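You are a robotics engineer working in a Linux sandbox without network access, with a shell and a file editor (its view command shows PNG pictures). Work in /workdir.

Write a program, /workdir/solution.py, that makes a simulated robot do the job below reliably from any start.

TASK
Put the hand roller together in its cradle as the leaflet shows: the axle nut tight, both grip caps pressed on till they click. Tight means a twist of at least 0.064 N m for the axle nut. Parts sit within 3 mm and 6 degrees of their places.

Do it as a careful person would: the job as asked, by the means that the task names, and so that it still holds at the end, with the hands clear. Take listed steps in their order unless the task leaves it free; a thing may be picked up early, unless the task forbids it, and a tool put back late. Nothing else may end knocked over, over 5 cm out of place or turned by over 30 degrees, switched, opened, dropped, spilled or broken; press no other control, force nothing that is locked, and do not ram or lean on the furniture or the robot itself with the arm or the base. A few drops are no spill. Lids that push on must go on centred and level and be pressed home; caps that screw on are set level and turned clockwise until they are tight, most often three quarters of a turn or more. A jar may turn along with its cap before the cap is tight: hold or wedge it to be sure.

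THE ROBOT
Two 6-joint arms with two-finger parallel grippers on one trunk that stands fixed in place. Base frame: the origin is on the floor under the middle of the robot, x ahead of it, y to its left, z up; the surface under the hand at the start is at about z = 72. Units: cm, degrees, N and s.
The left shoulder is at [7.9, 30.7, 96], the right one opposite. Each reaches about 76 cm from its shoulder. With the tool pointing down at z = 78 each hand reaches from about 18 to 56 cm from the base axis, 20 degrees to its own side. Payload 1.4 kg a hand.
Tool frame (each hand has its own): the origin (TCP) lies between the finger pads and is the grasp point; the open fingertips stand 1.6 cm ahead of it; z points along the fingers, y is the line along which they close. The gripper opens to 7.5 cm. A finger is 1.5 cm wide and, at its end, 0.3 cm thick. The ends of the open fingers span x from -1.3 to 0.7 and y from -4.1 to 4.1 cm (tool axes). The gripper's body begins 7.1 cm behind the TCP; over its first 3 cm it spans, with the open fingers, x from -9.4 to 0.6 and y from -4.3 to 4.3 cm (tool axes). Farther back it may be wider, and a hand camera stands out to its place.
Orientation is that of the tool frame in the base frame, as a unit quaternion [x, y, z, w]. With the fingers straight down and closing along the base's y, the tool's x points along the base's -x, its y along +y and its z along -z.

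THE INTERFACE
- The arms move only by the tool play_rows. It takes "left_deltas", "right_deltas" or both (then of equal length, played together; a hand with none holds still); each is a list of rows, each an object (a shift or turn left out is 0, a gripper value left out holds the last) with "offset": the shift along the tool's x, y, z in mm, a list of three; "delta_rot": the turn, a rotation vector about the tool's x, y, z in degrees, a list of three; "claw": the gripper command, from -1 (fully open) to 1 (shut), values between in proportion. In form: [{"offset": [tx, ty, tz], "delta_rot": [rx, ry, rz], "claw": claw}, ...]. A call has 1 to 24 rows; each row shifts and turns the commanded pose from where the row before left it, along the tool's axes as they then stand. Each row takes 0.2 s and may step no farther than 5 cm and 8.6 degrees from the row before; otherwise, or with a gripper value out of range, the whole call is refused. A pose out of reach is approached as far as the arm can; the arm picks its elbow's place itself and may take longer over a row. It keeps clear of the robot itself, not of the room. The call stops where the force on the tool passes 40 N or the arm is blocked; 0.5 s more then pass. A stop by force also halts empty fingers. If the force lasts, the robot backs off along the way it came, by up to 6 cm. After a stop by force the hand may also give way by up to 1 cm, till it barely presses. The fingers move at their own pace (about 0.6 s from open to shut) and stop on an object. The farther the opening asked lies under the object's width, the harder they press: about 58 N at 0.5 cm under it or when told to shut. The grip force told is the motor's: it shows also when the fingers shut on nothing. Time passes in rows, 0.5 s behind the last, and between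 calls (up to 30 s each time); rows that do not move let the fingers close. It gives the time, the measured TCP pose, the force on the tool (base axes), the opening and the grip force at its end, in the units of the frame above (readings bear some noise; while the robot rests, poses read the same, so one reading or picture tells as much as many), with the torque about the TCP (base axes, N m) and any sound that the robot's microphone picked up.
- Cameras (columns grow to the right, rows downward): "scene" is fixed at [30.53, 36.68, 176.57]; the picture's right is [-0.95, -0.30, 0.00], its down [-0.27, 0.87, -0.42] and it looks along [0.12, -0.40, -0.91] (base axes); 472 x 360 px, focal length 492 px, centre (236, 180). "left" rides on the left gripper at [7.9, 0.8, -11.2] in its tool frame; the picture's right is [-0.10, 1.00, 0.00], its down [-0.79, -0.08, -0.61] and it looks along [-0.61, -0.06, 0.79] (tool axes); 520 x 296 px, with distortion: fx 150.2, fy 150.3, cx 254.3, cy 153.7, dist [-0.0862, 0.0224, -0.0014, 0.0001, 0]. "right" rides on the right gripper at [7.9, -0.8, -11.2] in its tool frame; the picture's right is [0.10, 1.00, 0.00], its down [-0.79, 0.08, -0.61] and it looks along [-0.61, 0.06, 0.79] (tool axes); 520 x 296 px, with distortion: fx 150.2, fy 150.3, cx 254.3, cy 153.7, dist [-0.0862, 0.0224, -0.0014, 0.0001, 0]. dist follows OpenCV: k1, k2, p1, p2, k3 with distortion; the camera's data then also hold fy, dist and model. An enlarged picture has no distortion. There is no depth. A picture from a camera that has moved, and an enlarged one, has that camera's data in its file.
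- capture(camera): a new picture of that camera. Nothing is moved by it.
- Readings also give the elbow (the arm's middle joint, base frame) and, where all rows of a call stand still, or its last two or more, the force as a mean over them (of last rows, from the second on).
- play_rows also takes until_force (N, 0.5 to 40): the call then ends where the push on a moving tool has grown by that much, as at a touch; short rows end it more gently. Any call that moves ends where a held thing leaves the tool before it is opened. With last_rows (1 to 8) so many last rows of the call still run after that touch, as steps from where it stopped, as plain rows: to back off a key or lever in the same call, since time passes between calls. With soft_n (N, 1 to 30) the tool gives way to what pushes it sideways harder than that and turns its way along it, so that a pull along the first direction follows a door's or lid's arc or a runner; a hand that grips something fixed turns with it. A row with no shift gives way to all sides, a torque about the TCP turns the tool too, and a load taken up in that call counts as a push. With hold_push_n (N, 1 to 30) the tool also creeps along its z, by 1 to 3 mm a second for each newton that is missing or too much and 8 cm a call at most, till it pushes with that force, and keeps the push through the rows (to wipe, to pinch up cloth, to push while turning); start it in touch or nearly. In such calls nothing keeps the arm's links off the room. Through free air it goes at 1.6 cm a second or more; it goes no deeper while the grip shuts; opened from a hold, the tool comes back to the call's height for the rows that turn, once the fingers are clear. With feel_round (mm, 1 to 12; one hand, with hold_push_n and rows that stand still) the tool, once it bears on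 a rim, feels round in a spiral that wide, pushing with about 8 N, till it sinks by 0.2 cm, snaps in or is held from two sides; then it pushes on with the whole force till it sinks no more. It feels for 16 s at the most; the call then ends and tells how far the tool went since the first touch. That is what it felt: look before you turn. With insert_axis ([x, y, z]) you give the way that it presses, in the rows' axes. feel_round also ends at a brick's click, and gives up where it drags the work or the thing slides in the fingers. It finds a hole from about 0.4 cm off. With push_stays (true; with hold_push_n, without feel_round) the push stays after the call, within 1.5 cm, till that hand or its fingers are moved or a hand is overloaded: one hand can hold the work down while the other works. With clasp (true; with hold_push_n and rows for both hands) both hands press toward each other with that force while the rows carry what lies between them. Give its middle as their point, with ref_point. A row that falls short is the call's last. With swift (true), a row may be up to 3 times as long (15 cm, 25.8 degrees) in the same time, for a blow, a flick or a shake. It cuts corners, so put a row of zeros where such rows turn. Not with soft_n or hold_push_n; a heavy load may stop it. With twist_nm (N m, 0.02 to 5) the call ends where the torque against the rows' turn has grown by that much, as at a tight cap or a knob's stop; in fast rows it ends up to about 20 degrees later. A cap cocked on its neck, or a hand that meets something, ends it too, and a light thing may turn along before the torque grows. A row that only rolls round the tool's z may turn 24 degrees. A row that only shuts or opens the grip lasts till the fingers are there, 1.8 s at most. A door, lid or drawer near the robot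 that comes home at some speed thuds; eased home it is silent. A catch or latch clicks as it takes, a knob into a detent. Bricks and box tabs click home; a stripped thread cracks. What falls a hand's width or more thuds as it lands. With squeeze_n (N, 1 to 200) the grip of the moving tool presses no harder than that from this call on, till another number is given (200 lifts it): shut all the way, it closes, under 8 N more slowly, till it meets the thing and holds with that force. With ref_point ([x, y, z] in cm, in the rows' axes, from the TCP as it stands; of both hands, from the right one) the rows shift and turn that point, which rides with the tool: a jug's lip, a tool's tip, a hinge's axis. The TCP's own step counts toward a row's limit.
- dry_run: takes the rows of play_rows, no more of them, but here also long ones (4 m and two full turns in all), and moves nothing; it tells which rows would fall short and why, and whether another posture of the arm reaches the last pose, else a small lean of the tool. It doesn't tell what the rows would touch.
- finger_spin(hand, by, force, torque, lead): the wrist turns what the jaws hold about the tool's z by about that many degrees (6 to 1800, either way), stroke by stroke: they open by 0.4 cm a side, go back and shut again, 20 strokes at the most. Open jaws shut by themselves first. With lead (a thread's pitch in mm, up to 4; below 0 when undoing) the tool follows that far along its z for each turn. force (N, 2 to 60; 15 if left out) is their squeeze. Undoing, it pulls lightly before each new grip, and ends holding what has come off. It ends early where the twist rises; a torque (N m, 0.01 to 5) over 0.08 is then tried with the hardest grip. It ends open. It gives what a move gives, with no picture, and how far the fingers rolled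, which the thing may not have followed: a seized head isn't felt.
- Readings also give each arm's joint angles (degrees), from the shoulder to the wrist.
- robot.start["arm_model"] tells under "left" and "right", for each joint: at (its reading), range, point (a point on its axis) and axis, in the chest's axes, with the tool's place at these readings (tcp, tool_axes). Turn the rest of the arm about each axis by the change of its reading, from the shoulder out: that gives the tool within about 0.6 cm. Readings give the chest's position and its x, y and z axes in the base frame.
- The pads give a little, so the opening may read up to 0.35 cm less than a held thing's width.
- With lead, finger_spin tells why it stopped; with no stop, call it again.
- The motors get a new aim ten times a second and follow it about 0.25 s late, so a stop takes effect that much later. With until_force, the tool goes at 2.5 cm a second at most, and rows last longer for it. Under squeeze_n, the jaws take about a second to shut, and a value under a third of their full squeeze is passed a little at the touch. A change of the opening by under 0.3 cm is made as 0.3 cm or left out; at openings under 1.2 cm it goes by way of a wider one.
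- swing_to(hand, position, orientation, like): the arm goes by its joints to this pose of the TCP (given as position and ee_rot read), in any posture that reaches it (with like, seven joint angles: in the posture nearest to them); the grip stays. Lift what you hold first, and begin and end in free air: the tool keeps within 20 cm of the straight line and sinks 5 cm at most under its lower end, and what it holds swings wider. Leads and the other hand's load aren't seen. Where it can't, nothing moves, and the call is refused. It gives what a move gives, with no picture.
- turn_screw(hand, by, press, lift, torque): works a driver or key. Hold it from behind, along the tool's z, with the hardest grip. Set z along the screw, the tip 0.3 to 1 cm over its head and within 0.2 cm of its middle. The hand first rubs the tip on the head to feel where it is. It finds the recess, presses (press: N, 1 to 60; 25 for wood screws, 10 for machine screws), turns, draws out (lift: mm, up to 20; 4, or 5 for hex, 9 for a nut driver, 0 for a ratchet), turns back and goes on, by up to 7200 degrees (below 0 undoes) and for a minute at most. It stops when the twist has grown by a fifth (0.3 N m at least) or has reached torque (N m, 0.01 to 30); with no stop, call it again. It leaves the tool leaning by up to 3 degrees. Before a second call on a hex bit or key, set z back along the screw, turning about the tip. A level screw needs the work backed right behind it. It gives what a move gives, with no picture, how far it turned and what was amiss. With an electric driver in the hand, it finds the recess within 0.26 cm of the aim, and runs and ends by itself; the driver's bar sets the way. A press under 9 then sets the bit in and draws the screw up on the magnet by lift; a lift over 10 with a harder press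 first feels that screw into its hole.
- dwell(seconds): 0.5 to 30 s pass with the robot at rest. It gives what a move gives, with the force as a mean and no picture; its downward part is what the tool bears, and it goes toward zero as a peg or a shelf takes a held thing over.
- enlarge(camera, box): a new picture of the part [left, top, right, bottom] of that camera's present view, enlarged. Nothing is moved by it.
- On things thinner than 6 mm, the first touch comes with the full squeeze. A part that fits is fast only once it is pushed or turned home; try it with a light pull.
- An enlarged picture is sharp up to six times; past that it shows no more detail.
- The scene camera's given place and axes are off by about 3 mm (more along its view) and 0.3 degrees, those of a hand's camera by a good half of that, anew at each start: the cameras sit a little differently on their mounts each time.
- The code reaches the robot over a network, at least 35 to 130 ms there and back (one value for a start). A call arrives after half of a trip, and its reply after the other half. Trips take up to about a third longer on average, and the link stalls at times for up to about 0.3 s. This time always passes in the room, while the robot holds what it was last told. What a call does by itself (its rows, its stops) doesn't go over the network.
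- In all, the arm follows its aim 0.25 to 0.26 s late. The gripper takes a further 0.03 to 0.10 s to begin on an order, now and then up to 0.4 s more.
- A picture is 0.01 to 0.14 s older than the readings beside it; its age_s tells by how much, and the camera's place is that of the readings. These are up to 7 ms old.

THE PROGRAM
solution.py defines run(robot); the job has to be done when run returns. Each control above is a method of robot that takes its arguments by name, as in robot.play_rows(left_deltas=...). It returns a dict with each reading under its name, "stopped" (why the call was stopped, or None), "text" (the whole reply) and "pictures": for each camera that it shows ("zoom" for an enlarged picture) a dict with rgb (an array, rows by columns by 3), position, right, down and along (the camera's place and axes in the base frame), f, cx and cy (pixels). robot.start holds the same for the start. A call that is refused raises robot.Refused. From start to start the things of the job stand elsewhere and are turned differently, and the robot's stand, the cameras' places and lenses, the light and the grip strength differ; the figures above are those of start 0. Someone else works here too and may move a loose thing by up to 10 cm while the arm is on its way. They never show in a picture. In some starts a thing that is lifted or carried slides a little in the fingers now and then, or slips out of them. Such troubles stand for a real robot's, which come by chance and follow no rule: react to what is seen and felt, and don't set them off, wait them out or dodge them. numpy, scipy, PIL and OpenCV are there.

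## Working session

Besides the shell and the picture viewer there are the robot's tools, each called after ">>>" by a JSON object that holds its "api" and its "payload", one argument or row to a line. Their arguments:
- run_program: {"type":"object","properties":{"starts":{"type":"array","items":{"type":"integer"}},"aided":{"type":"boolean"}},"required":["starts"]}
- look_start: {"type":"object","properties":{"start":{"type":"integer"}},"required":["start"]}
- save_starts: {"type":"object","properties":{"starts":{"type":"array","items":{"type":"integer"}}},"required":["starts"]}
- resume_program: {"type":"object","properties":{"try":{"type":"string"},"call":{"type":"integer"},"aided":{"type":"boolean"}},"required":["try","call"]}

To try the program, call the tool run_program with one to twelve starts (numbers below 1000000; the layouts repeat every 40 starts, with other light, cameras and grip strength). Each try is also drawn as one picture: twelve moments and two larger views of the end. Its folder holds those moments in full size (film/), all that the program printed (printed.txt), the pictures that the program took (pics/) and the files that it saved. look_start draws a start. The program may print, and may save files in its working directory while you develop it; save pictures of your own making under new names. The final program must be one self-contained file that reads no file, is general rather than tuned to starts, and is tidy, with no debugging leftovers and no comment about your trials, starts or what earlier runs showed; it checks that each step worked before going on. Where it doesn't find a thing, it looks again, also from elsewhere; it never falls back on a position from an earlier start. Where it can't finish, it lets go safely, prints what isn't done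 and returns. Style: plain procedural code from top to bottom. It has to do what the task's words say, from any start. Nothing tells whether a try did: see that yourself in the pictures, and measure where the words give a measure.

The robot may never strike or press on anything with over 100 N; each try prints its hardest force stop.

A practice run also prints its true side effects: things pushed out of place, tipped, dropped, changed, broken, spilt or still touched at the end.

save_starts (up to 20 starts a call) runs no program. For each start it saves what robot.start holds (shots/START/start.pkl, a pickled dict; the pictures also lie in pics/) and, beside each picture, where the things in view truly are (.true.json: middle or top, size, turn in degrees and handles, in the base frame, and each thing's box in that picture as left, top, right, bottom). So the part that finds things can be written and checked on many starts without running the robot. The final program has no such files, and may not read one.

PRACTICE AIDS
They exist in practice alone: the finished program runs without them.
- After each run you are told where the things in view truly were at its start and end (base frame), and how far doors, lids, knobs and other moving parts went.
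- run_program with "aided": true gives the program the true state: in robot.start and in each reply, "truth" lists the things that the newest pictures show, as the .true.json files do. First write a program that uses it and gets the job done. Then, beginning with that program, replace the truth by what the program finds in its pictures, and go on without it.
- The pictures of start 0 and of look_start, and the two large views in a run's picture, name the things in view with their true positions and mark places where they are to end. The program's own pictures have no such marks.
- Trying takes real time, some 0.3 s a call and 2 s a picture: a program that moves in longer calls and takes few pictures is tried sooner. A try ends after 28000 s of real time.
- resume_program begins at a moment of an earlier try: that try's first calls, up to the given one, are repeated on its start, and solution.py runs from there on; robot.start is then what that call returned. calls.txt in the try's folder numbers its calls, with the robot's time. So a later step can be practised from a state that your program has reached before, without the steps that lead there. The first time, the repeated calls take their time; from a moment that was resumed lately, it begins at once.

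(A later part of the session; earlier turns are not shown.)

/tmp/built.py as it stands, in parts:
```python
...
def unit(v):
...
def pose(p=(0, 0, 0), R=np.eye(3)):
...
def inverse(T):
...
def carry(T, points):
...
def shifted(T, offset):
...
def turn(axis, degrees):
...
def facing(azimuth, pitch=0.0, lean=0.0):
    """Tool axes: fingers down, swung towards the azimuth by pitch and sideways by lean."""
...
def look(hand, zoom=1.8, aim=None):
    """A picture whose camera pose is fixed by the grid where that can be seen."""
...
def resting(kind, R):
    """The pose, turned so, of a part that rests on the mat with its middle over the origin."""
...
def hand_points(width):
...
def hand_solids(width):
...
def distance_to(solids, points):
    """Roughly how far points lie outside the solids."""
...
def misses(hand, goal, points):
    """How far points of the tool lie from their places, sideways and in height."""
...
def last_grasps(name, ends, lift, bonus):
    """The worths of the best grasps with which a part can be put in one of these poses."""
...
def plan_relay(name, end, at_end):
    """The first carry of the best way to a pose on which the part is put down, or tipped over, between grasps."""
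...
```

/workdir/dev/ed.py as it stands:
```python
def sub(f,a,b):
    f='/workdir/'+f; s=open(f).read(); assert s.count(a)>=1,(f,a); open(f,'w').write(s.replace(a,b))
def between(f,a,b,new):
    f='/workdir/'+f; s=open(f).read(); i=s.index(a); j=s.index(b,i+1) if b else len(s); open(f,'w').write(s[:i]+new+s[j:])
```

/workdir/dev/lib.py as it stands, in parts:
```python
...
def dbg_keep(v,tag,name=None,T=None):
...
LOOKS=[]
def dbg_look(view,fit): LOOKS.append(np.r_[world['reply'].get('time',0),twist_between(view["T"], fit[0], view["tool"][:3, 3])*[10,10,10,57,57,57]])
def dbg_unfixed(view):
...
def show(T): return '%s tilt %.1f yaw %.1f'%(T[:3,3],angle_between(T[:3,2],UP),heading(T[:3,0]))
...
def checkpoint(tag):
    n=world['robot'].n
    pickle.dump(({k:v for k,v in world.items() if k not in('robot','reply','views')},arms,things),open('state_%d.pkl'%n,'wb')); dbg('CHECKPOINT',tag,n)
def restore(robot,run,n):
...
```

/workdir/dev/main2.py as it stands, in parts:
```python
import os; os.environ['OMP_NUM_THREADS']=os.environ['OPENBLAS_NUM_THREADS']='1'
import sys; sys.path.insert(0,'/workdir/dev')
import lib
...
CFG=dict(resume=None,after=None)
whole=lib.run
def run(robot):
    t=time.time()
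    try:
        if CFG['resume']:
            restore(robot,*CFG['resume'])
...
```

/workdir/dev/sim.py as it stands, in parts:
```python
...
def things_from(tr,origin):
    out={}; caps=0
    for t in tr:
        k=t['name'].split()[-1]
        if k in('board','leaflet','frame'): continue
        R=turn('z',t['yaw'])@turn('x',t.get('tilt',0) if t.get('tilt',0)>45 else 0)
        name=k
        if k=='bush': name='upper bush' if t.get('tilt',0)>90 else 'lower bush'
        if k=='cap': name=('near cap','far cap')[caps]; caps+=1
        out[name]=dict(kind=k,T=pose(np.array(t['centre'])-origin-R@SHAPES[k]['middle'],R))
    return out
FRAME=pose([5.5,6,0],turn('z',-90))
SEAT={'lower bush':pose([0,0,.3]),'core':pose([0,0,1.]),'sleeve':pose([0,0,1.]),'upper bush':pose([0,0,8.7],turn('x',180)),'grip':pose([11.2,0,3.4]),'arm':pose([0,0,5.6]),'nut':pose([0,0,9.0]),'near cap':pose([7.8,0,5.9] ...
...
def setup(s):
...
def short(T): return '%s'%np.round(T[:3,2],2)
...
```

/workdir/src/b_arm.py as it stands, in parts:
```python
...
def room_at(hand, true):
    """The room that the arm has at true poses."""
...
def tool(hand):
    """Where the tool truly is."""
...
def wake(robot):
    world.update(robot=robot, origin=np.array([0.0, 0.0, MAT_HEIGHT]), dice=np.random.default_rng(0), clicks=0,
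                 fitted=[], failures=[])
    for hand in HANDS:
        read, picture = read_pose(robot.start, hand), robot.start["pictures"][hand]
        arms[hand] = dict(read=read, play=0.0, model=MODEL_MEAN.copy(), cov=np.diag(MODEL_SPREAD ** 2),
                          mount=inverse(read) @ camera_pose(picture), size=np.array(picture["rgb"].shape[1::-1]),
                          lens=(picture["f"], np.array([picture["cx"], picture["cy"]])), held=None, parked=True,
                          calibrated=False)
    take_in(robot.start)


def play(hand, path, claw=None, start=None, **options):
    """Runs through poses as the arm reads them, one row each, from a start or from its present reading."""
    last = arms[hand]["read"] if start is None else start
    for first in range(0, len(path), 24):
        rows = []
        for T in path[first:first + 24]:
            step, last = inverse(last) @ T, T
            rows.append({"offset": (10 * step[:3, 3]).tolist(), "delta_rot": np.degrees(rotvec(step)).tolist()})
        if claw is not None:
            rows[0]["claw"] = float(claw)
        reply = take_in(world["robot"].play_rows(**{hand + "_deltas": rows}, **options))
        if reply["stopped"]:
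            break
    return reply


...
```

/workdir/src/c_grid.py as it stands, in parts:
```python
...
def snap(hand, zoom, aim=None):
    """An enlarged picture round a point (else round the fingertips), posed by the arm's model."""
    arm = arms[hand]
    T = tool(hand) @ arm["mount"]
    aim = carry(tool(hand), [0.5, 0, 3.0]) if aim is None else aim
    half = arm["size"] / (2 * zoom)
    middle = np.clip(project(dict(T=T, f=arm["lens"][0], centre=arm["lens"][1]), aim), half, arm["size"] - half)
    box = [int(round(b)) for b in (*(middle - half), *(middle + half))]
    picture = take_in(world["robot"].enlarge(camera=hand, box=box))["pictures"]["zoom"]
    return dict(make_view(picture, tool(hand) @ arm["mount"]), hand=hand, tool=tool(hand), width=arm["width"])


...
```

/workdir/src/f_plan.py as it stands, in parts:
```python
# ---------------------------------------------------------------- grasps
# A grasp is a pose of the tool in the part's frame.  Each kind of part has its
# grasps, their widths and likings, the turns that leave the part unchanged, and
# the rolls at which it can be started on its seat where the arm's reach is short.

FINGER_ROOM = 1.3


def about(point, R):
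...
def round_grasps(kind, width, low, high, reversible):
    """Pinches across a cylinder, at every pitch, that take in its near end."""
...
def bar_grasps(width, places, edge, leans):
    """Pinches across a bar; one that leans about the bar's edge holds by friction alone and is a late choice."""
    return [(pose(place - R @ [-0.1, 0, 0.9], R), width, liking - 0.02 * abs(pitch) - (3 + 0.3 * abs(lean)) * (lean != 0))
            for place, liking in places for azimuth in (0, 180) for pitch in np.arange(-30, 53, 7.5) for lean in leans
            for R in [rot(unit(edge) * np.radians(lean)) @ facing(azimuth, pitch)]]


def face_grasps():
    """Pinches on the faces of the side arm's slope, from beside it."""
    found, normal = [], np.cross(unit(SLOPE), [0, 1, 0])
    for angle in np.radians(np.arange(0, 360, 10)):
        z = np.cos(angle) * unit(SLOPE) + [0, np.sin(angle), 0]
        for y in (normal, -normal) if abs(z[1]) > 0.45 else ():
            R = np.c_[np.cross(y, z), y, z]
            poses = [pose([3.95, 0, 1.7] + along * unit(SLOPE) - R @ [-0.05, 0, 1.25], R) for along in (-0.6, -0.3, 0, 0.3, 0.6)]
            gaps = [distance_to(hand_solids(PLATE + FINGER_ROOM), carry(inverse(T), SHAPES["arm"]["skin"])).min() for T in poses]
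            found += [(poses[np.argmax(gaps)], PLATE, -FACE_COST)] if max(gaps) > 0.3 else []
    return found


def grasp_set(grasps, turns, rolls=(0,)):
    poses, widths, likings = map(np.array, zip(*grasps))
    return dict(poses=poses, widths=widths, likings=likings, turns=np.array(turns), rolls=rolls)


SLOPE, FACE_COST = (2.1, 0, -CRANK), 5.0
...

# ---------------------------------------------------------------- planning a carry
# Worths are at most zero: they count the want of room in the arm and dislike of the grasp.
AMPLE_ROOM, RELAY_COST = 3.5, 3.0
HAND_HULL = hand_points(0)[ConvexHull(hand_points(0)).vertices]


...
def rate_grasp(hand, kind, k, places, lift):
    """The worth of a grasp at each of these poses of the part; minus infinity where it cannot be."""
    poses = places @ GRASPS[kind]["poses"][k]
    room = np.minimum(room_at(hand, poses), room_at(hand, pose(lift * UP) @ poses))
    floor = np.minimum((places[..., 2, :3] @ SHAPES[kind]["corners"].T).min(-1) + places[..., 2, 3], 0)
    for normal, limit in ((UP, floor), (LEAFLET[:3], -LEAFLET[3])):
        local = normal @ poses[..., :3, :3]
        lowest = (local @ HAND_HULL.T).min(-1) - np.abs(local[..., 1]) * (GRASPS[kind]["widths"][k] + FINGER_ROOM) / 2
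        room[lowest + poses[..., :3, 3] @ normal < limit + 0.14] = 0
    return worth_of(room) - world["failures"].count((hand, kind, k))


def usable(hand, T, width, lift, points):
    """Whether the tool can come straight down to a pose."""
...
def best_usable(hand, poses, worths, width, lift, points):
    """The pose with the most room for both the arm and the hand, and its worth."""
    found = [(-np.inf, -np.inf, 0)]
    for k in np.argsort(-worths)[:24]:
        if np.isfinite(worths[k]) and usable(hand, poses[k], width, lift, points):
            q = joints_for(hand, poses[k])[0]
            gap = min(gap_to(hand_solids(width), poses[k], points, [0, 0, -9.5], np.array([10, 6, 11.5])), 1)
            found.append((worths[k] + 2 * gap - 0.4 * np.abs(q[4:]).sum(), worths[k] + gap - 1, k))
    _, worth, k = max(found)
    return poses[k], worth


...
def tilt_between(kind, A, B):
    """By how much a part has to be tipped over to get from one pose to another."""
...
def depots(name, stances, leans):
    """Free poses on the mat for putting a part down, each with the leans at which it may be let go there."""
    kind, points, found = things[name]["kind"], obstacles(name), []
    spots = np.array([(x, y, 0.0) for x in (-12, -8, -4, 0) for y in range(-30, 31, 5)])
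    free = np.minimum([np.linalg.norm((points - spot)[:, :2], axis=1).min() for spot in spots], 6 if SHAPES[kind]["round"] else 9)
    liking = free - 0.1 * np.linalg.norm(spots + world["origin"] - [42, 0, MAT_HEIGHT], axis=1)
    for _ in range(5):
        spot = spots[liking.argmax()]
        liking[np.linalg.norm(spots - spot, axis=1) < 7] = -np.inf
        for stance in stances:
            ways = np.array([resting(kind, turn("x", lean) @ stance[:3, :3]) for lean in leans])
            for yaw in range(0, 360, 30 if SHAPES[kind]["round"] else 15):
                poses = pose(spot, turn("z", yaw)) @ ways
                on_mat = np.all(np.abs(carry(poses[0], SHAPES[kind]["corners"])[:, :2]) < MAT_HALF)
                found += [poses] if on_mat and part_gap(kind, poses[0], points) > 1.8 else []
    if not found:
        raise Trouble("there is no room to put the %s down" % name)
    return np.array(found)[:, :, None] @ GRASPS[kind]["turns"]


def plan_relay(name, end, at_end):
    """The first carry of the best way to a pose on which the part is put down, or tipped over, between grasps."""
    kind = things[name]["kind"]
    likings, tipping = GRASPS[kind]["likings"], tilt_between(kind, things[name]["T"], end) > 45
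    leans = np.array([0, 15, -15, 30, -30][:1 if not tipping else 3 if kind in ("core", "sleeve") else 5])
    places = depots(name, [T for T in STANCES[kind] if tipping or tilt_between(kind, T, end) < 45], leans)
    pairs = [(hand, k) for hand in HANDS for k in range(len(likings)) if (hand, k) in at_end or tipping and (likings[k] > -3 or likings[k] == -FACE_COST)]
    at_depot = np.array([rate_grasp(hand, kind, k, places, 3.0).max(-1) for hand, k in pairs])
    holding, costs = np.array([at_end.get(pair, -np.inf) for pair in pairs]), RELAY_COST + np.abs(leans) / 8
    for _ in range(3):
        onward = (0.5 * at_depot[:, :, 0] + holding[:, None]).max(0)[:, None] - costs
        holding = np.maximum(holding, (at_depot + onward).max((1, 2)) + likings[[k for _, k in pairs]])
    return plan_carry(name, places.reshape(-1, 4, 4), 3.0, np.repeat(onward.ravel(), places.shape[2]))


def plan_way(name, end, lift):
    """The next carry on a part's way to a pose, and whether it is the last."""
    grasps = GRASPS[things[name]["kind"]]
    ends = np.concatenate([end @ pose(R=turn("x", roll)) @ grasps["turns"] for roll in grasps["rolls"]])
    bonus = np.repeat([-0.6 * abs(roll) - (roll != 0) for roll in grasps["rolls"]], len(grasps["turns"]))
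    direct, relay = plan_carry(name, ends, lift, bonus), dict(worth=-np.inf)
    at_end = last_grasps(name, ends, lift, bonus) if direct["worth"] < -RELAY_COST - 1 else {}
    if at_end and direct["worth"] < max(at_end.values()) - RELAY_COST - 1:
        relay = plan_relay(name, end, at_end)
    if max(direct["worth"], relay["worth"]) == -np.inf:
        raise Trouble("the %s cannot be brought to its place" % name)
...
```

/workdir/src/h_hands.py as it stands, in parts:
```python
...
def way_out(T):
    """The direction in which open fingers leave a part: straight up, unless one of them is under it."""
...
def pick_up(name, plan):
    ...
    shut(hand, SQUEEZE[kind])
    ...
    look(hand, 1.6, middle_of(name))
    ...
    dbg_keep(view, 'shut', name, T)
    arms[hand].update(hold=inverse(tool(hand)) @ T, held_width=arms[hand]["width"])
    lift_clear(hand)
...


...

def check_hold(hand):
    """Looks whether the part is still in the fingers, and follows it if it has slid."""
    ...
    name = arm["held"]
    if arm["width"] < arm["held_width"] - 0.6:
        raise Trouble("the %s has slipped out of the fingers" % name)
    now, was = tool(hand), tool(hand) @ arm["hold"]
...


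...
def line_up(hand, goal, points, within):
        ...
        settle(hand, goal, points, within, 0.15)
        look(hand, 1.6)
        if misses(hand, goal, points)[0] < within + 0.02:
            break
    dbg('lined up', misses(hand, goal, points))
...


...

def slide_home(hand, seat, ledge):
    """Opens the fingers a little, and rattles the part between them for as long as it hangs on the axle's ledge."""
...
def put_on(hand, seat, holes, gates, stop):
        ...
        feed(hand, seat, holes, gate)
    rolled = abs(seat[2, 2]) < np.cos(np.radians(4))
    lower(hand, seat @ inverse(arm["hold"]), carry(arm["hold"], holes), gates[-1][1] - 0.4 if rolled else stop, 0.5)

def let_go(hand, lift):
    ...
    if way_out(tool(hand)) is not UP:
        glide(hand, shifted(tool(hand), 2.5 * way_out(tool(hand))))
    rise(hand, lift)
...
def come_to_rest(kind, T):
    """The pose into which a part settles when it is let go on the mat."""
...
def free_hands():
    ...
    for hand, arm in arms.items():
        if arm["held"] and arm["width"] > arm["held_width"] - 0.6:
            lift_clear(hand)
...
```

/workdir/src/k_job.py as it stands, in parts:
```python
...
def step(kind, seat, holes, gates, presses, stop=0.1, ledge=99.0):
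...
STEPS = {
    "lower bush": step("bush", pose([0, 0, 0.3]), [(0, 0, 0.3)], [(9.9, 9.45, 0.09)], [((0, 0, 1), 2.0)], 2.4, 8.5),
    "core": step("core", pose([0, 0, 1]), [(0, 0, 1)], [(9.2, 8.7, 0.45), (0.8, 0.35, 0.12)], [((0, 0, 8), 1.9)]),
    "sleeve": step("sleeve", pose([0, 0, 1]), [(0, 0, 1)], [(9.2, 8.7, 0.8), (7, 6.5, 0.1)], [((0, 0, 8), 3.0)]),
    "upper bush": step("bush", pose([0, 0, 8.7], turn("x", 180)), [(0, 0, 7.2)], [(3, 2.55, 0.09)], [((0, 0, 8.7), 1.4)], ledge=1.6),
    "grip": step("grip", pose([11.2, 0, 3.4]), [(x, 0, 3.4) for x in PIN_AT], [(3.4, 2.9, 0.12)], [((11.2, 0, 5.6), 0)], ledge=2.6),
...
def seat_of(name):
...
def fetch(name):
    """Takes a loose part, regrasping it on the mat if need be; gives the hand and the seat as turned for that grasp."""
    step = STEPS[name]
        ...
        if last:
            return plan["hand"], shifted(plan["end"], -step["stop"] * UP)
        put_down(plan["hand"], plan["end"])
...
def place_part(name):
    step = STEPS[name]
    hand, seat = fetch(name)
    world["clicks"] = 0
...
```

```bash
cd /workdir; cat > /tmp/e6.py <<'EOF'
import sys; sys.path.insert(0,'/workdir/dev')
from ed import *
f='src/f_plan.py'
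between(f,'# A grasp is a pose','FINGER_ROOM = 1.3','''# A grasp is a pose of the tool in the part's frame.  Each kind of part has its
# grasps, their widths and likings, the turns that leave the part unchanged, and
# its entries: at what roll and how much higher than usual it may be let go over
# its seat where the arm's reach is short, with the liking for that.

''')
between(f,'def face_grasps','def grasp_set','''def flat_grasps(middle, thickness):
    """Pinches on a bar's top and bottom: taken from above when it lies on its side, they reach farthest at its seat."""
    return [(pose(middle - R @ [-0.1, 0, 0.9] - [0, 0.3 * side, 0], R), thickness, -0.03 * abs(pitch))
            for side in (1, -1) for azimuth in (0, 180) for pitch in np.arange(-30, 31, 7.5)
            for R in [turn("x", 90 * side) @ facing(azimuth, pitch)]]


def slope_grasps():
    """Pinches on the faces of the side arm's slope, from beside it."""
    found, normal = [], np.cross(unit(SLOPE), [0, 1, 0])
    for angle in np.radians(np.arange(0, 360, 10)):
        z = np.cos(angle) * unit(SLOPE) + [0, np.sin(angle), 0]
        for y in (normal, -normal) if abs(z[1]) > 0.45 else ():
            R = np.c_[np.cross(y, z), y, z]
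            poses = [pose([3.95, 0, 1.7] + along * unit(SLOPE) - R @ [-0.05, 0, 1.25], R) for along in (-0.6, -0.3, 0, 0.3, 0.6)]
            gaps = [distance_to(hand_solids(PLATE + FINGER_ROOM), carry(inverse(T), SHAPES["arm"]["skin"])).min() for T in poses]
            found += [(poses[np.argmax(gaps)], PLATE, -1.5)] if max(gaps) > 0.3 else []
    return found


''')
between(f,'def grasp_set','# ---------------------------------------------------------------- planning','''def grasp_set(grasps, turns, entries=()):
    poses, widths, likings = map(np.array, zip(*grasps))
    return dict(poses=poses, widths=widths, likings=likings, turns=np.array(turns), entries=[(0, 0, 0), *entries])


SLOPE = (2.1, 0, -CRANK)
GRASPS = dict(
    bush=round_grasps("bush", 3.0, 0, 0.7, False), core=round_grasps("core", 2.5, 0, 7, True),
    sleeve=round_grasps("sleeve", 3.8, 0, 7, True), nut=round_grasps("nut", 2.2, 0, 1, True),
    cap=round_grasps("cap", 1.4, 0, 1, False),
    grip=grasp_set(bar_grasps(2.6, [((x, 0, 1.35), -0.3 * abs(x)) for x in (0, -1.5, 1.5, -3, 3)], (1, 0, 0), [0])
                   + flat_grasps(np.array([0, 0, 1.1]), 2.2),
                   [about(SHAPES["grip"]["middle"], R) for R in [np.eye(3)] + [turn(axis, 180) for axis in "xyz"]],
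                   [(0, 1.9, -0.5)] + [(roll, 2.4, -1 - 0.7 * abs(roll)) for roll in (-5, 5, -9, 9, -13, 13, -17, 17, -21, 21)]),
    arm=grasp_set(bar_grasps(1.8, [((4.2, 0, 1.3), 0), ((3.8, 0, 1.95), -0.3), ((3.3, 0, 2.7), -1)], SLOPE, (0, -8, 8, -13, 13, -18, 18))
                  + flat_grasps(np.array([11.2, 0, PLATE / 2]), PLATE) + slope_grasps(), [np.eye(4)], [(0, 1.0, -0.5)]))


''')
sub(f,'(3 + 0.3 * abs(lean)) * (lean != 0)','(2 + 0.05 * lean ** 2) * (lean != 0)')
sub(f,'''            ways = np.array([resting(kind, turn("x", lean) @ stance[:3, :3]) for lean in leans])''',
'''            drop = 0 if SHAPES[kind]["round"] else 0.02
            ways = np.array([shifted(resting(kind, turn("x", lean) @ stance[:3, :3]), drop * abs(lean) * UP) for lean in leans])''')
sub(f,'''    likings, tipping = GRASPS[kind]["likings"], tilt_between(kind, things[name]["T"], end) > 45
''','''    likings, tipping = GRASPS[kind]["likings"], not SHAPES[kind]["round"] or tilt_between(kind, things[name]["T"], end) > 45
''')
sub(f,'tipping and (likings[k] > -3 or likings[k] == -FACE_COST)]','tipping and likings[k] > -3]')
sub(f,'''    ends = np.concatenate([end @ pose(R=turn("x", roll)) @ grasps["turns"] for roll in grasps["rolls"]])
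    bonus = np.repeat([-0.6 * abs(roll) - (roll != 0) for roll in grasps["rolls"]], len(grasps["turns"]))
''','''    ends = np.concatenate([end @ pose(height * UP, turn("x", roll)) @ grasps["turns"] for roll, height, _ in grasps["entries"]])
    bonus = np.repeat([liking for *_, liking in grasps["entries"]], len(grasps["turns"]))
''')
f='src/h_hands.py'
sub(f,'''    rolled = abs(seat[2, 2]) < np.cos(np.radians(4))
''','')
sub(f,'gates[-1][1] - 0.4 if rolled else stop, 0.5)','stop, 0.5)')
sub(f,'2.5 * way_out(tool(hand))','3.2 * way_out(tool(hand))')
f='src/k_job.py'
sub(f,'''gives the hand and the seat as turned for that grasp."""''','''gives the hand and the pose in which to let it go."""''')
sub(f,'''return plan["hand"], shifted(plan["end"], -step["stop"] * UP)''','''return plan["hand"], plan["end"]''')
between(f,'''    hand, seat = fetch(name)''','''    slide_home(''','''    hand, end = fetch(name)
    middle = SHAPES[step["kind"]]["middle"]
    stop = (carry(end, middle) - carry(seat_of(name), middle))[2]
    seat, world["clicks"] = shifted(end, -stop * UP), 0
    put_on(hand, seat, carry(inverse(seat) @ seat_of(name), step["holes"]), step["gates"], stop)
''')
sub('src/c_grid.py','''    aim = carry(tool(hand), [0.5, 0, 3.0]) if aim is None else aim''','''    aim = carry(tool(hand), [0.5, 0, 3.0]) - 6 * tool(hand)[2, 1] ** 2 * UP if aim is None else aim''')
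sub('src/c_grid.py','(else round the fingertips)','(else round the fingertips and the mat under them)')
sub('src/b_arm.py','''        if reply["stopped"]:
            break
    return reply''','''        if reply["stopped"]:
            arms[hand]["lost"] |= "left the tool" in reply["stopped"]
            break
    return reply''')
sub('src/b_arm.py','calibrated=False)','calibrated=False, lost=False)')
f='src/h_hands.py'
sub(f,'held_width=arms[hand]["width"])','held_width=arms[hand]["width"], lost=False)')
sub(f,'''def check_hold(hand):''','''def still_held(hand):
    arm = arms[hand]
    return arm["held"] and not arm["lost"] and arm["width"] > arm["held_width"] - 0.6


def check_hold(hand):''')
sub(f,'''    if arm["width"] < arm["held_width"] - 0.6:
        raise''','''    if not still_held(hand):
        raise''')
sub(f,'''if arm["held"] and arm["width"] > arm["held_width"] - 0.6:''','''if still_held(hand):''')
EOF
python3 /tmp/e6.py; cd dev; cat > t_far.py <<'EOF'
from sim import *
import truth as TR
for s,y in [tuple(map(int,a.split(','))) for a in sys.argv[1:]]:
    setup(s); world['origin'][1]=y; print('start',s,world['origin'])
    for n in SEAT:
        if n not in things: continue
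        for hop in range(4 if n in('grip','arm') else 0):
            t=time.time(); st=STEPS[n]
            try: p,last=plan_way(n,shifted(FRAME@SEAT[n],st['stop']*UP),st['gates'][0][0]+1.6-st['stop'])
            except Trouble as e: print(' ',n,'NONE %.1fs'%(time.time()-t)); break
            E=p['end']@p['grasp']
            print(' ',n,'%.1fs'%(time.time()-t),p['hand'],'%.1f'%p['worth'],short(p['start']@p['grasp']),short(E),'x',E[:3,0],'room %.1f'%room_at(p['hand'],E),show(p['end']),'' if last else 'RELAY')
            if last: break
            things[n]['T']=come_to_rest(things[n]['kind'],p['end'])
        things[n]['T']=FRAME@SEAT[n]
EOF
python3 t_far.py 3,3 6,-2 8,-7 9,13 11,13 0,8
```

```text
start 3 [57.5  3.  72.6]
  grip 10.5s right -15.9 [ 0.5  -0.5  -0.71] [ 0.21  0.71 -0.68] x [ 0.21 -0.71 -0.68] room 2.1 [ 5.5 -5.2  5.9] tilt 17.0 yaw 90.0 
  arm 2.8s left -8.4 [ 0. -0. -1.] [ 0.75  0.43 -0.5 ] x [-0.5   0.87  0.  ] room 10.0 [-6.88 19.07  1.38] tilt 60.0 yaw 120.0 RELAY
  arm 0.4s left -1.3 [ 0. -0. -1.] [ 1.  0. -0.] x [ 0. -1. -0.] room 3.6 [5.5 6.  6.7] tilt 0.0 yaw -90.0 
start 6 [57.5 -2.  72.6]
  grip 7.1s right -14.5 [-0.11  0.7  -0.71] [ 0.16  0.71 -0.69] x [ 0.16 -0.71 -0.69] room 2.0 [ 5.5 -5.2  5.9] tilt 13.0 yaw 90.0 
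  arm 2.5s right -9.2 [-0.  0. -1.] [ 0.87  0.   -0.5 ] x [ 0. -1. -0.] room 8.2 [-10.53   7.3    1.38] tilt 60.0 yaw 90.0 RELAY
  arm 0.4s left -1.3 [-0. -0. -1.] [ 1.  0. -0.] x [ 0. -1. -0.] room 5.6 [5.5 6.  6.7] tilt 0.0 yaw -90.0 
start 8 [57.5 -7.  72.6]
  grip 9.4s right -13.2 [ 0.61 -0.35 -0.71] [ 0.16  0.71 -0.69] x [ 0.16 -0.71 -0.69] room 2.1 [ 5.5 -5.2  5.9] tilt 13.0 yaw 90.0 
  arm 3.1s right -8.5 [ 0.13  0.03 -0.99] [ 0.86  0.13 -0.5 ] x [ 0.11 -0.99 -0.07] room 6.6 [-10.53  17.3    1.38] tilt 60.0 yaw 90.0 RELAY
  arm 0.4s left -1.3 [-0. -0. -1.] [ 1.  0. -0.] x [ 0. -1. -0.] room 3.6 [5.5 6.  6.7] tilt 0.0 yaw -90.0 
start 9 [57.5 13.  72.6]
  grip 9.9s right -24.1 [ 0.61 -0.35 -0.71] [ 0.25  0.71 -0.66] x [ 0.25 -0.71 -0.66] room 1.2 [ 5.5 -5.2  5.9] tilt 21.0 yaw -90.0 
  arm 2.9s left -9.0 [-0. -0. -1.] [ 0.87  0.   -0.5 ] x [ 0. -1. -0.] room 5.3 [-2.53  7.3   1.38] tilt 60.0 yaw 90.0 RELAY
  arm 0.4s left -1.5 [-0.   -0.13 -0.99] [ 0.99  0.13 -0.  ] x [-0.13  0.99  0.  ] room 4.3 [5.5 6.  6.7] tilt 0.0 yaw -90.0 
start 11 [52.5 13.  72.6]
  grip 9.8s left -4.6 [ 0.7  -0.1  -0.71] [ 0.   -0.71 -0.71] x [-0.    0.71 -0.71] room 1.9 [ 5.5 -5.2  3.5] tilt 0.0 yaw -90.0 
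  arm 2.2s right -12.0 [-0.41  0.29 -0.87] [ 0.41 -0.45 -0.79] x [-0.26 -0.89  0.37] room 6.1 [-11.66 -21.17   1.05] tilt 30.0 yaw 15.0 RELAY
  arm 0.5s left -3.8 [ 0.68  0.18 -0.71] [ 0.   -0.71 -0.71] x [-0.    0.71 -0.71] room 1.7 [5.5 6.  5.7] tilt 0.0 yaw -90.0 
start 0 [52.5  8.  72.6]
  grip 10.1s left -7.7 [ 0.32 -0.63 -0.71] [ 0.06 -0.71 -0.7 ] x [ 0.06  0.71 -0.7 ] room 2.8 [ 5.5 -5.2  5.9] tilt 5.0 yaw 90.0 
  arm 3.3s left -7.2 [-0.23 -0.45 -0.87] [-0.   -0.5  -0.87] x [-0.   -0.87  0.5 ] room 1.3 [5.5 6.  6.7] tilt 0.0 yaw -90.0 
```

```bash
cd /workdir/dev; cat > /tmp/t.py <<'EOF'
import sys; sys.path.insert(0,'/workdir/dev')
from sim import *
setup(3)
for n in ('lower bush','core','sleeve','upper bush'): things[n]['T']=FRAME@SEAT[n]
n='grip';G=GRASPS[n]; end=shifted(FRAME@SEAT[n],.1*UP)
ends = np.concatenate([end @ pose(h * UP, turn("x", roll)) @ G["turns"] for roll, h, _ in G["entries"]])
bonus = np.repeat([l for *_, l in G["entries"]], len(G["turns"]))
t=time.time(); ae=last_grasps(n,ends,4.9,bonus); print(time.time()-t,len(ae),sorted([(round(v,1),k) for k,v in ae.items()])[::-1][:6],len(G['poses']))
t=time.time(); p=plan_relay(n,end,ae); print(time.time()-t,p['worth'],p.get('end') is not None and show(p['end']))
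import cProfile,pstats
cProfile.run('plan_way(n,end,4.9)','/tmp/p'); pstats.Stats('/tmp/p').sort_stats('cumtime').print_stats(10)
EOF
python3 /tmp/t.py | grep -v '^$' | cut -c1-150 | head -24
```

```text
8.39727234840393 72 [(np.float64(-4.5), ('right', 151)), (np.float64(-4.5), ('right', 142)), (np.float64(-4.5), ('right', 133)), (np.float64(-4.5), ('
3.122067451477051 -inf False
Thu Dec 31 03:08:14 2026    /tmp/p
         5294610 function calls in 13.555 seconds
   Ordered by: cumulative time
   List reduced from 145 to 10 due to restriction <10>
   ncalls  tottime  percall  cumtime  percall filename:lineno(function)
        1    0.000    0.000   13.555   13.555 {built-in method builtins.exec}
        1    0.000    0.000   13.555   13.555 <string>:1(<module>)
        1    0.001    0.001   13.555   13.555 /workdir/src/f_plan.py:197(plan_way)
        1    0.002    0.002   10.573   10.573 /workdir/src/f_plan.py:143(last_grasps)
       74    0.018    0.000   10.427    0.141 /workdir/src/f_plan.py:106(best_usable)
      651    0.005    0.000    9.089    0.014 /workdir/src/f_plan.py:99(usable)
     1222    0.004    0.000    9.080    0.007 {built-in method builtins.all}
     3698    0.380    0.000    5.980    0.002 /workdir/src/e_move.py:22(gap_to)
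   114190    5.259    0.000    5.259    0.000 {method 'reduce' of 'numpy.ufunc' objects}
     3586    0.024    0.000    5.148    0.001 /workdir/src/f_plan.py:102(<genexpr>)
```

```bash
cd /workdir; cat > /tmp/e7.py <<'EOF'
import sys; sys.path.insert(0,'/workdir/dev')
from ed import *
f='src/f_plan.py'
sub(f,'''HAND_HULL = hand_points(0)[ConvexHull(hand_points(0)).vertices]
''','''PALM_HULL = PALM_POINTS[ConvexHull(PALM_POINTS).vertices]
''')
sub(f,'''    for normal, limit in ((UP, floor), (LEAFLET[:3], -LEAFLET[3])):
        local = normal @ poses[..., :3, :3]
        lowest = (local @ HAND_HULL.T).min(-1) - np.abs(local[..., 1]) * (GRASPS[kind]["widths"][k] + FINGER_ROOM) / 2
''','''    hull = np.r_[hand_points(GRASPS[kind]["widths"][k] + FINGER_ROOM)[:-len(PALM_POINTS)], PALM_HULL]
    for normal, limit in ((UP, floor), (LEAFLET[:3], -LEAFLET[3])):
        lowest = (normal @ poses[..., :3, :3] @ hull.T).min(-1)
''')
sub(f,'''        if np.isfinite(worths[k]) and usable(''','''        if worths[k] + 2 > max(found)[0] and usable(''')
sub(f,'def flat_grasps(middle, thickness):','def flat_grasps(middle, thickness, sides, azimuths):')
sub(f,'for side in (1, -1) for azimuth in (0, 180) for pitch in np.arange(-30, 31, 7.5)','for side in sides for azimuth in azimuths for pitch in np.arange(-30, 31, 7.5)')
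sub(f,'flat_grasps(np.array([0, 0, 1.1]), 2.2)','flat_grasps(np.array([0, 0, 1.1]), 2.2, [1], [0])')
sub(f,'flat_grasps(np.array([11.2, 0, PLATE / 2]), PLATE) + slope_grasps(), [np.eye(4)], [(0, 1.0, -0.5)]))','flat_grasps(np.array([11.2, 0, PLATE / 2]), PLATE, (1, -1), (0, 180)) + slope_grasps(),\n                  [np.eye(4)], [(0, 1.0, -0.5)]))')
EOF
python3 /tmp/e7.py; cd dev; python3 t_far.py 3,3 6,-2 8,-7 9,13 11,13 0,8
```

```text
start 3 [57.5  3.  72.6]
  grip 3.2s right -8.3 [ 0. -0. -1.] [ 0.61  0.61 -0.5 ] x [ 0.71 -0.71 -0.  ] room 6.9 [-3.33 15.67  1.73] tilt 60.0 yaw 135.0 RELAY
  grip 0.2s left -1.5 [ 0.27 -0.27 -0.92] [0.92 0.38 0.  ] x [ 0.38 -0.92  0.  ] room 5.6 [ 5.5 -5.2  7.6] tilt 180.0 yaw 90.0 
  arm 3.1s left -8.1 [ 0. -0. -1.] [ 0.75  0.43 -0.5 ] x [-0.5   0.87  0.  ] room 10.2 [-6.88 19.07  1.38] tilt 60.0 yaw 120.0 RELAY
  arm 0.5s left -1.3 [ 0. -0. -1.] [ 1.  0. -0.] x [ 0. -1. -0.] room 3.6 [5.5 6.  6.7] tilt 0.0 yaw -90.0 
start 6 [57.5 -2.  72.6]
  grip 3.9s right -13.1 [-0.  0. -1.] [ 0.61 -0.61 -0.5 ] x [-0.71 -0.71 -0.  ] room 7.2 [-11.33 -20.67   1.73] tilt 60.0 yaw 45.0 RELAY
  grip 1.2s right -6.3 [-0.18 -0.18 -0.97] [ 0.96  0.26 -0.08] x [-0.26  0.97  0.02] room 2.5 [ 5.5 -5.2  5.9] tilt 5.0 yaw -90.0 
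  arm 2.6s right -8.8 [ 0.09 -0.09 -0.99] [ 0.86 -0.13 -0.5 ] x [-0.11 -0.99  0.07] room 4.4 [-10.53   7.3    1.38] tilt 60.0 yaw 90.0 RELAY
  arm 0.5s left -1.3 [-0. -0. -1.] [ 1.  0. -0.] x [ 0. -1. -0.] room 5.6 [5.5 6.  6.7] tilt 0.0 yaw -90.0 
start 8 [57.5 -7.  72.6]
  grip 3.5s right -11.2 [ 0. -0. -1.] [ 0.61 -0.61 -0.5 ] x [-0.71 -0.71 -0.  ] room 7.9 [-11.33 -20.67   1.73] tilt 60.0 yaw 45.0 RELAY
  grip 0.7s right -4.5 [ 0.  0. -1.] [ 1.    0.   -0.09] x [ 0. -1.  0.] room 3.8 [ 5.69 -5.2   8.09] tilt 175.0 yaw 90.0 
  arm 3.0s right -8.5 [ 0.13  0.03 -0.99] [ 0.86  0.13 -0.5 ] x [ 0.11 -0.99 -0.07] room 5.9 [-10.53  17.3    1.38] tilt 60.0 yaw 90.0 RELAY
  arm 0.4s left -1.3 [-0. -0. -1.] [ 1.  0. -0.] x [ 0. -1. -0.] room 3.6 [5.5 6.  6.7] tilt 0.0 yaw -90.0 
start 9 [57.5 13.  72.6]
  grip 2.7s right -8.7 [ 0.22 -0.13 -0.97] [ 0.74  0.47 -0.48] x [ 0.47 -0.88 -0.13] room 5.3 [-11.08 -14.75   1.73] tilt 60.0 yaw 105.0 RELAY
  grip 0.1s right -0.7 [-0.03  0.13 -0.99] [ 0.99  0.13 -0.  ] x [-0.13  0.99  0.  ] room 5.2 [ 5.5 -5.2  5.4] tilt 0.0 yaw -90.0 
  arm 2.8s left -8.7 [-0. -0. -1.] [ 0.87  0.   -0.5 ] x [ 0. -1. -0.] room 5.5 [-2.53  7.3   1.38] tilt 60.0 yaw 90.0 RELAY
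  arm 0.4s left -1.5 [-0.   -0.13 -0.99] [ 0.99  0.13 -0.  ] x [-0.13  0.99  0.  ] room 4.3 [5.5 6.  6.7] tilt 0.0 yaw -90.0 
start 11 [52.5 13.  72.6]
  grip 3.9s left -4.6 [ 0.7  -0.1  -0.71] [ 0.   -0.71 -0.71] x [-0.    0.71 -0.71] room 1.9 [ 5.5 -5.2  3.5] tilt 0.0 yaw -90.0 
  arm 2.2s right -10.6 [-0.53  0.37 -0.77] [ 0.5  -0.49 -0.71] x [-0.21 -0.87  0.45] room 6.8 [-11.55 -21.57   0.53] tilt 15.0 yaw 15.0 RELAY
  arm 0.5s left -3.8 [ 0.68  0.18 -0.71] [ 0.   -0.71 -0.71] x [-0.    0.71 -0.71] room 1.7 [5.5 6.  5.7] tilt 0.0 yaw -90.0 
start 0 [52.5  8.  72.6]
  grip 4.0s left -7.7 [ 0.32 -0.63 -0.71] [ 0.06 -0.71 -0.7 ] x [ 0.06  0.71 -0.7 ] room 2.8 [ 5.5 -5.2  5.9] tilt 5.0 yaw 90.0 
  arm 3.4s left -7.2 [-0.23 -0.45 -0.87] [-0.   -0.5  -0.87] x [-0.   -0.87  0.5 ] room 1.3 [5.5 6.  6.7] tilt 0.0 yaw -90.0 
```

```bash
cd /workdir; cat > /tmp/e8.py <<'EOF'
import sys; sys.path.insert(0,'/workdir/dev')
from ed import *
sub('src/f_plan.py','[(0, 1.9, -0.5)] + [(roll, 2.4, -1 - 0.7 * abs(roll)) for roll in (-5,','[(0, 1.9, -0.5)] + [(roll, 2.4, -1 - 0.7 * abs(roll)) for roll in (0, -5,')
sub('src/h_hands.py','''        look(hand, 1.6)
        if misses(hand, goal, points)[0] < within + 0.02:''','''        look(hand, 1.6)
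        dbg_keep(world['last_look'], 'line', arms[hand]["held"])
        if misses(hand, goal, points)[0] < within + 0.02:''')
sub('dev/lib.py','def dbg_look(view,fit): LOOKS','def dbg_look(view,fit): world["last_look"]=view; LOOKS')
sub('dev/lib.py',"if k not in('robot','reply','views')","if k not in('robot','reply','views','last_look')")
sub('dev/main2.py','whole=lib.run','''whole=lib.run
_fit=lib.fit_part
def fit_part(n):
    if n not in CFG.get('skip',()): _fit(n)
lib.fit_part=fit_part''')
EOF
python3 /tmp/e8.py; cat >> solution.py <<'EOF'
CFG['skip']=('nut','near cap','far cap')
EOF
cat dev/view.py
```

```text
from lib import *
run=sys.argv[1]; tags=sys.argv[2].split(','); names=sys.argv[3].split(',') if len(sys.argv)>3 and sys.argv[3] else None
L=load(run,tags,names)
if len(sys.argv)>4: L=eval('L[%s]'%sys.argv[4])
ims=[]
for v in L:
    th=[(v['things'][v['name']]['kind'],v['fit'])] if v.get('name') else [(t['kind'],t['T']) for t in v.get('things',{}).values() if t['kind']!='fixtures']
    oth=[(t['kind'],t['T']) for k,t in v.get('things',{}).items() if k not in(v.get('name'),'fixtures')] if v.get('name') else ()
    im=draw(v,th,s=1,others=oth) if th else v['rgb'].copy(); cv2.putText(im,'%s %s %.0f'%(v['tag'],v.get('name'),v.get('time',0)),(3,12),0,0.45,(255,255,0)); ims.append(im)
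print(len(ims)); sheet(ims[:12],'/workdir/pics/a.png',3)
```

>>> {"api": "run_program", "payload": {
  "starts": [3,6,8,9],
  "aided": true
}}

```text
start 3: the program ran to its end; ended at 1658 s after 1561 calls; force stops 0; side effects: none; picture: runs/036_start3/film.png
truly, at the start (base frame, cm): nylon bush middle [51.4, 35.0, 73.3], turned 179.0 degrees; roller core middle [54.2, 22.2, 76.1], turned -168.0 degrees; rubber sleeve middle [54.8, -1.3, 76.1], turned -109.0 degrees; nylon bush middle [61.0, 27.0, 73.3], turned 90.0 degrees; wooden grip middle [52.6, -32.4, 73.7], turned 135.0 degrees; side arm middle [41.8, 8.2, 74.3], turned 94.0 degrees; axle nut middle [46.5, -10.2, 73.1], turned 50.0 degrees
truly, at the end (base frame, cm): nylon bush middle [63.1, 9.0, 73.6], turned 140.0 degrees; rubber sleeve middle [63.0, 9.0, 77.1], turned -95.0 degrees; nylon bush middle [63.1, 9.0, 80.5], turned 88.0 degrees; wooden grip middle [63.0, -2.2, 77.1], turned -90.0 degrees; side arm middle [66.5, 20.9, 73.2], turned -63.0 degrees; axle nut middle [46.5, -10.2, 73.1], turned 50.0 degrees; grip cap middle [50.3, -0.1, 73.2], turned 21.0 degrees; grip cap middle [44.3, -17.4, 73.2], turned 103.0 degrees
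arm [ 8.99 18.14  0.6 ] -63.00 167
Not done: arm, nut, near cap, far cap
REAL 2053 CPU 128 MEM 352

start 6: the program ran to its end; ended at 2318 s after 1501 calls; force stops 0; side effects: none; picture: runs/036_start6/film.png
truly, at the start (base frame, cm): nylon bush middle [52.3, 29.6, 73.3], turned -148.0 degrees; roller core middle [43.7, 16.3, 76.1], turned 12.0 degrees; rubber sleeve middle [45.9, 25.6, 76.1], turned -5.0 degrees; nylon bush middle [61.0, 22.0, 73.3], turned 90.0 degrees; wooden grip middle [40.3, -16.5, 73.6], turned 99.0 degrees; side arm middle [48.2, -0.9, 75.1], turned 135.0 degrees; axle nut middle [51.6, -14.2, 73.1], turned -26.0 degrees
truly, at the end (base frame, cm): roller core middle [63.1, 3.9, 77.1], turned 12.0 degrees; rubber sleeve middle [63.1, 3.9, 77.1], turned -25.0 degrees; nylon bush middle [63.1, 3.9, 80.5], turned 85.0 degrees; wooden grip middle [63.0, -7.3, 77.1], turned -89.0 degrees; side arm middle [53.2, 22.5, 73.6], turned 164.0 degrees; axle nut middle [51.6, -14.2, 73.1], turned -26.0 degrees; grip cap middle [48.5, -20.4, 73.2], turned -73.0 degrees; roller frame middle [63.0, -3.8, 77.7], turned -90.0 degrees; project board middle [57.5, -2.0, 74.3], turned -90.0 degrees
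ise Abort()
                                     ^^^^^^^^^^^^^
lib.Abort
REAL 2214 CPU 461 MEM 387

start 8: the program ran to its end; ended at 2301 s after 2294 calls; force stops 0; side effects: br upper is still touched; picture: runs/036_start8/film.png
truly, at the start (base frame, cm): nylon bush middle [59.6, -21.6, 73.3], turned -117.0 degrees; roller core middle [55.2, 27.2, 76.1], turned -179.0 degrees; rubber sleeve middle [55.9, 11.3, 76.1], turned 177.0 degrees; wooden grip middle [45.1, -21.9, 73.7], turned -30.0 degrees; side arm middle [50.1, -6.8, 75.1], turned 13.0 degrees; axle nut middle [40.4, 8.2, 72.9], turned -49.0 degrees; grip cap middle [49.2, -38.9, 73.2], turned 65.0 degrees; grip cap middle [54.1, -17.5, 73.2], turned -165.0 degrees; project board middle [57.5, -7.0, 74.3], turned -90.0 degrees; roller frame middle [63.0, -8.7, 77.7], turned -90.0 degrees
truly, at the end (base frame, cm): nylon bush middle [63.0, -1.0, 73.6], turned -90.0 degrees; roller core middle [63.1, -1.0, 77.1], turned 167.0 degrees; rubber sleeve middle [63.1, -0.9, 77.1], turned 168.0 degrees; nylon bush middle [63.1, -1.0, 80.5], turned 80.0 degrees; wooden grip middle [63.0, -12.1, 77.1], turned 90.0 degrees; side arm middle [54.2, 14.1, 73.7], turned -158.0 degrees; axle nut middle [40.3, 8.2, 72.9], turned -49.0 degrees; grip cap middle [49.2, -38.9, 73.2], turned 65.0 degrees; project board middle [57.5, -7.0, 74.3], turned -90.0 degrees; roller frame middle [63.0, -8.7, 77.7], turned -90.0 degrees
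ise Abort()
                                     ^^^^^^^^^^^^^
lib.Abort
REAL 2922 CPU 171 MEM 359

start 9: the program ran to its end; ended at 1552 s after 1500 calls; force stops 0; side effects: none; picture: runs/036_start9/film.png
truly, at the start (base frame, cm): nylon bush middle [43.1, 13.8, 73.3], turned 16.0 degrees; roller core middle [43.9, 8.6, 76.1], turned 133.0 degrees; rubber sleeve middle [44.8, -1.1, 76.1], turned -47.0 degrees; nylon bush middle [61.0, 22.0, 73.3], turned 90.0 degrees; wooden grip middle [58.7, -35.7, 73.7], turned -30.0 degrees; side arm middle [53.2, -3.2, 74.5], turned -110.0 degrees; axle nut middle [50.2, -37.0, 73.1], turned 177.0 degrees; grip cap middle [43.0, -29.0, 73.2], turned -45.0 degrees; grip cap middle [46.5, -24.7, 73.2], turned 88.0 degrees
truly, at the end (base frame, cm): nylon bush middle [63.1, 3.9, 73.6], turned 60.0 degrees; roller core middle [63.1, 3.9, 77.1], turned 144.0 degrees; rubber sleeve middle [63.1, 3.9, 77.1], turned -34.0 degrees; nylon bush middle [63.1, 3.9, 80.5], turned 84.0 degrees; wooden grip middle [62.9, -7.2, 77.1], turned -91.0 degrees; side arm middle [63.1, -3.7, 79.9], turned -90.0 degrees; axle nut middle [50.2, -37.0, 73.1], turned 177.0 degrees; grip cap middle [43.0, -29.0, 73.2], turned -45.0 degrees; grip cap middle [46.5, -24.7, 73.2], turned 88.0 degrees
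07 -0.01  0.09  0.06 -0.03  0.09  0.06]
Not done: nut, near cap, far cap
REAL 1918 CPU 123 MEM 356
```

```bash
cd /workdir; for s in 9 3; do echo "== $s"; python3 dev/brief.py 036_start$s zzzz 570 1e9 130 | head -48; done
```

```text
== 9
588 PLAN grip True left -1.68 [0.13 -0.22 -0.97] [0.97 0.25 0.01] [5.47 -5.27 7.6]
   (0 out of reach, 8 caught)
768 seated grip 0.96 [-0.12 0.05 0.04 -0.1 0.05 -0.]
775 PLAN arm False right -13.16 [0.26 0.7 -0.67] [0.21 0.77 -0.61] [-10.01 22.44 0.]
841 PLAN arm False left -8.11 [0. 0. -1.] [0.84 -0.22 -0.5] [-4.57 17.18 1.38]
913 PLAN arm True left -1.36 [-0.06 0.02 -1.] [1. -0.01 0.01] [5.52 5.93 6.68]
   (0 out of reach, 14 caught)
Trying again: the arm does not go on
1308 PLAN arm False right -13.70 [0.56 0.56 -0.61] [0.21 0.77 -0.61] [-10.01 22.44 0.]
1357 PLAN arm False left -8.33 [0. -0. -1.] [0.84 -0.22 -0.5] [-4.57 17.18 1.38]
1437 PLAN arm True left -1.58 [-0.02 0.15 -0.99] [0.99 -0.14 0.01] [5.52 5.93 6.68]
   (0 out of reach, 2 caught)
1539 seated arm 0.81 [0.05 0.09 0.07 -0.01 0.09 0.06 -0.03 0.09 0.06]
Not done: nut, near cap, far cap
REAL 1918 CPU 123 MEM 356
== 3
574 PLAN grip False right -7.63 [0.09 -0.09 -0.99] [0.86 0.13 -0.5] [-3.05 -30. 1.73]
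637 PLAN grip False right -8.14 [0. 0. -1.] [0.87 -0. -0.5] [-3.05 -30. 1.73]
688 PLAN grip False right -8.15 [-0. 0. -1.] [0.87 -0. -0.5] [-3.05 -30. 1.73]
749 PLAN grip False right -8.11 [0. 0. -1.] [0.87 -0. -0.5] [-3.05 -30. 1.73]
804 PLAN grip False right -8.20 [0. -0. -1.] [0.87 -0. -0.5] [-3.05 -30. 1.73]
Trying again: the grip cannot be gripped as it has to be
861 PLAN grip False right -8.15 [-0. 0. -1.] [0.87 -0. -0.5] [-3.05 -30. 1.73]
902 PLAN grip True right -1.40 [-0.04 0.13 -0.99] [0.99 0.12 0.01] [5.48 -5.27 5.41]
Trying again: the grip has shifted too far in the fingers
963 PLAN grip False right -8.12 [-0. -0. -1.] [0.61 0.61 -0.5] [-11.33 -29.33 1.73]
1014 PLAN grip False right -8.12 [-0. 0. -1.] [0.61 0.61 -0.5] [-11.33 -29.33 1.73]
1062 PLAN grip False right -8.14 [-0. 0. -1.] [0.87 -0. -0.5] [-3.05 -30. 1.73]
1120 PLAN grip False right -8.73 [0. 0. -1.] [0.87 -0. -0.5] [-3.05 -30. 1.73]
1170 PLAN grip False right -8.71 [-0. 0. -1.] [0.61 0.61 -0.5] [-11.33 -29.33 1.73]
Trying again: the grip cannot be gripped as it has to be
1214 PLAN grip True right -1.37 [-0.18 0.19 -0.97] [0.97 0.25 0.01] [5.48 -5.27 5.41]
1276 seated grip 0.87 [0. -0.03 -0.03 -0.02 -0.03 0.01]
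1285 PLAN arm False left -8.05 [-0. -0. -1.] [0.87 -0. -0.5] [-10.53 7.3 1.38]
1341 PLAN arm True left -1.30 [-0.07 0. -1.] [1. -0. -0.01] [5.51 5.92 6.78]
   (0 out of reach, 14 caught)
Trying again: the arm does not go on
Trying again: there is no room to put the arm down
Trying again: there is no room to put the arm down
Trying again: there is no room to put the arm down
Trying again: there is no room to put the arm down
Trying again: there is no room to put the arm down
Trying again: there is no room to put the arm down
Giving up: the arm could not be fitted
While taking the hands away: there is no room to put the arm down
1655 NOTE 1560 heard: thud
Not done: arm, nut, near cap, far cap
REAL 2053 CPU 128 MEM 352
```

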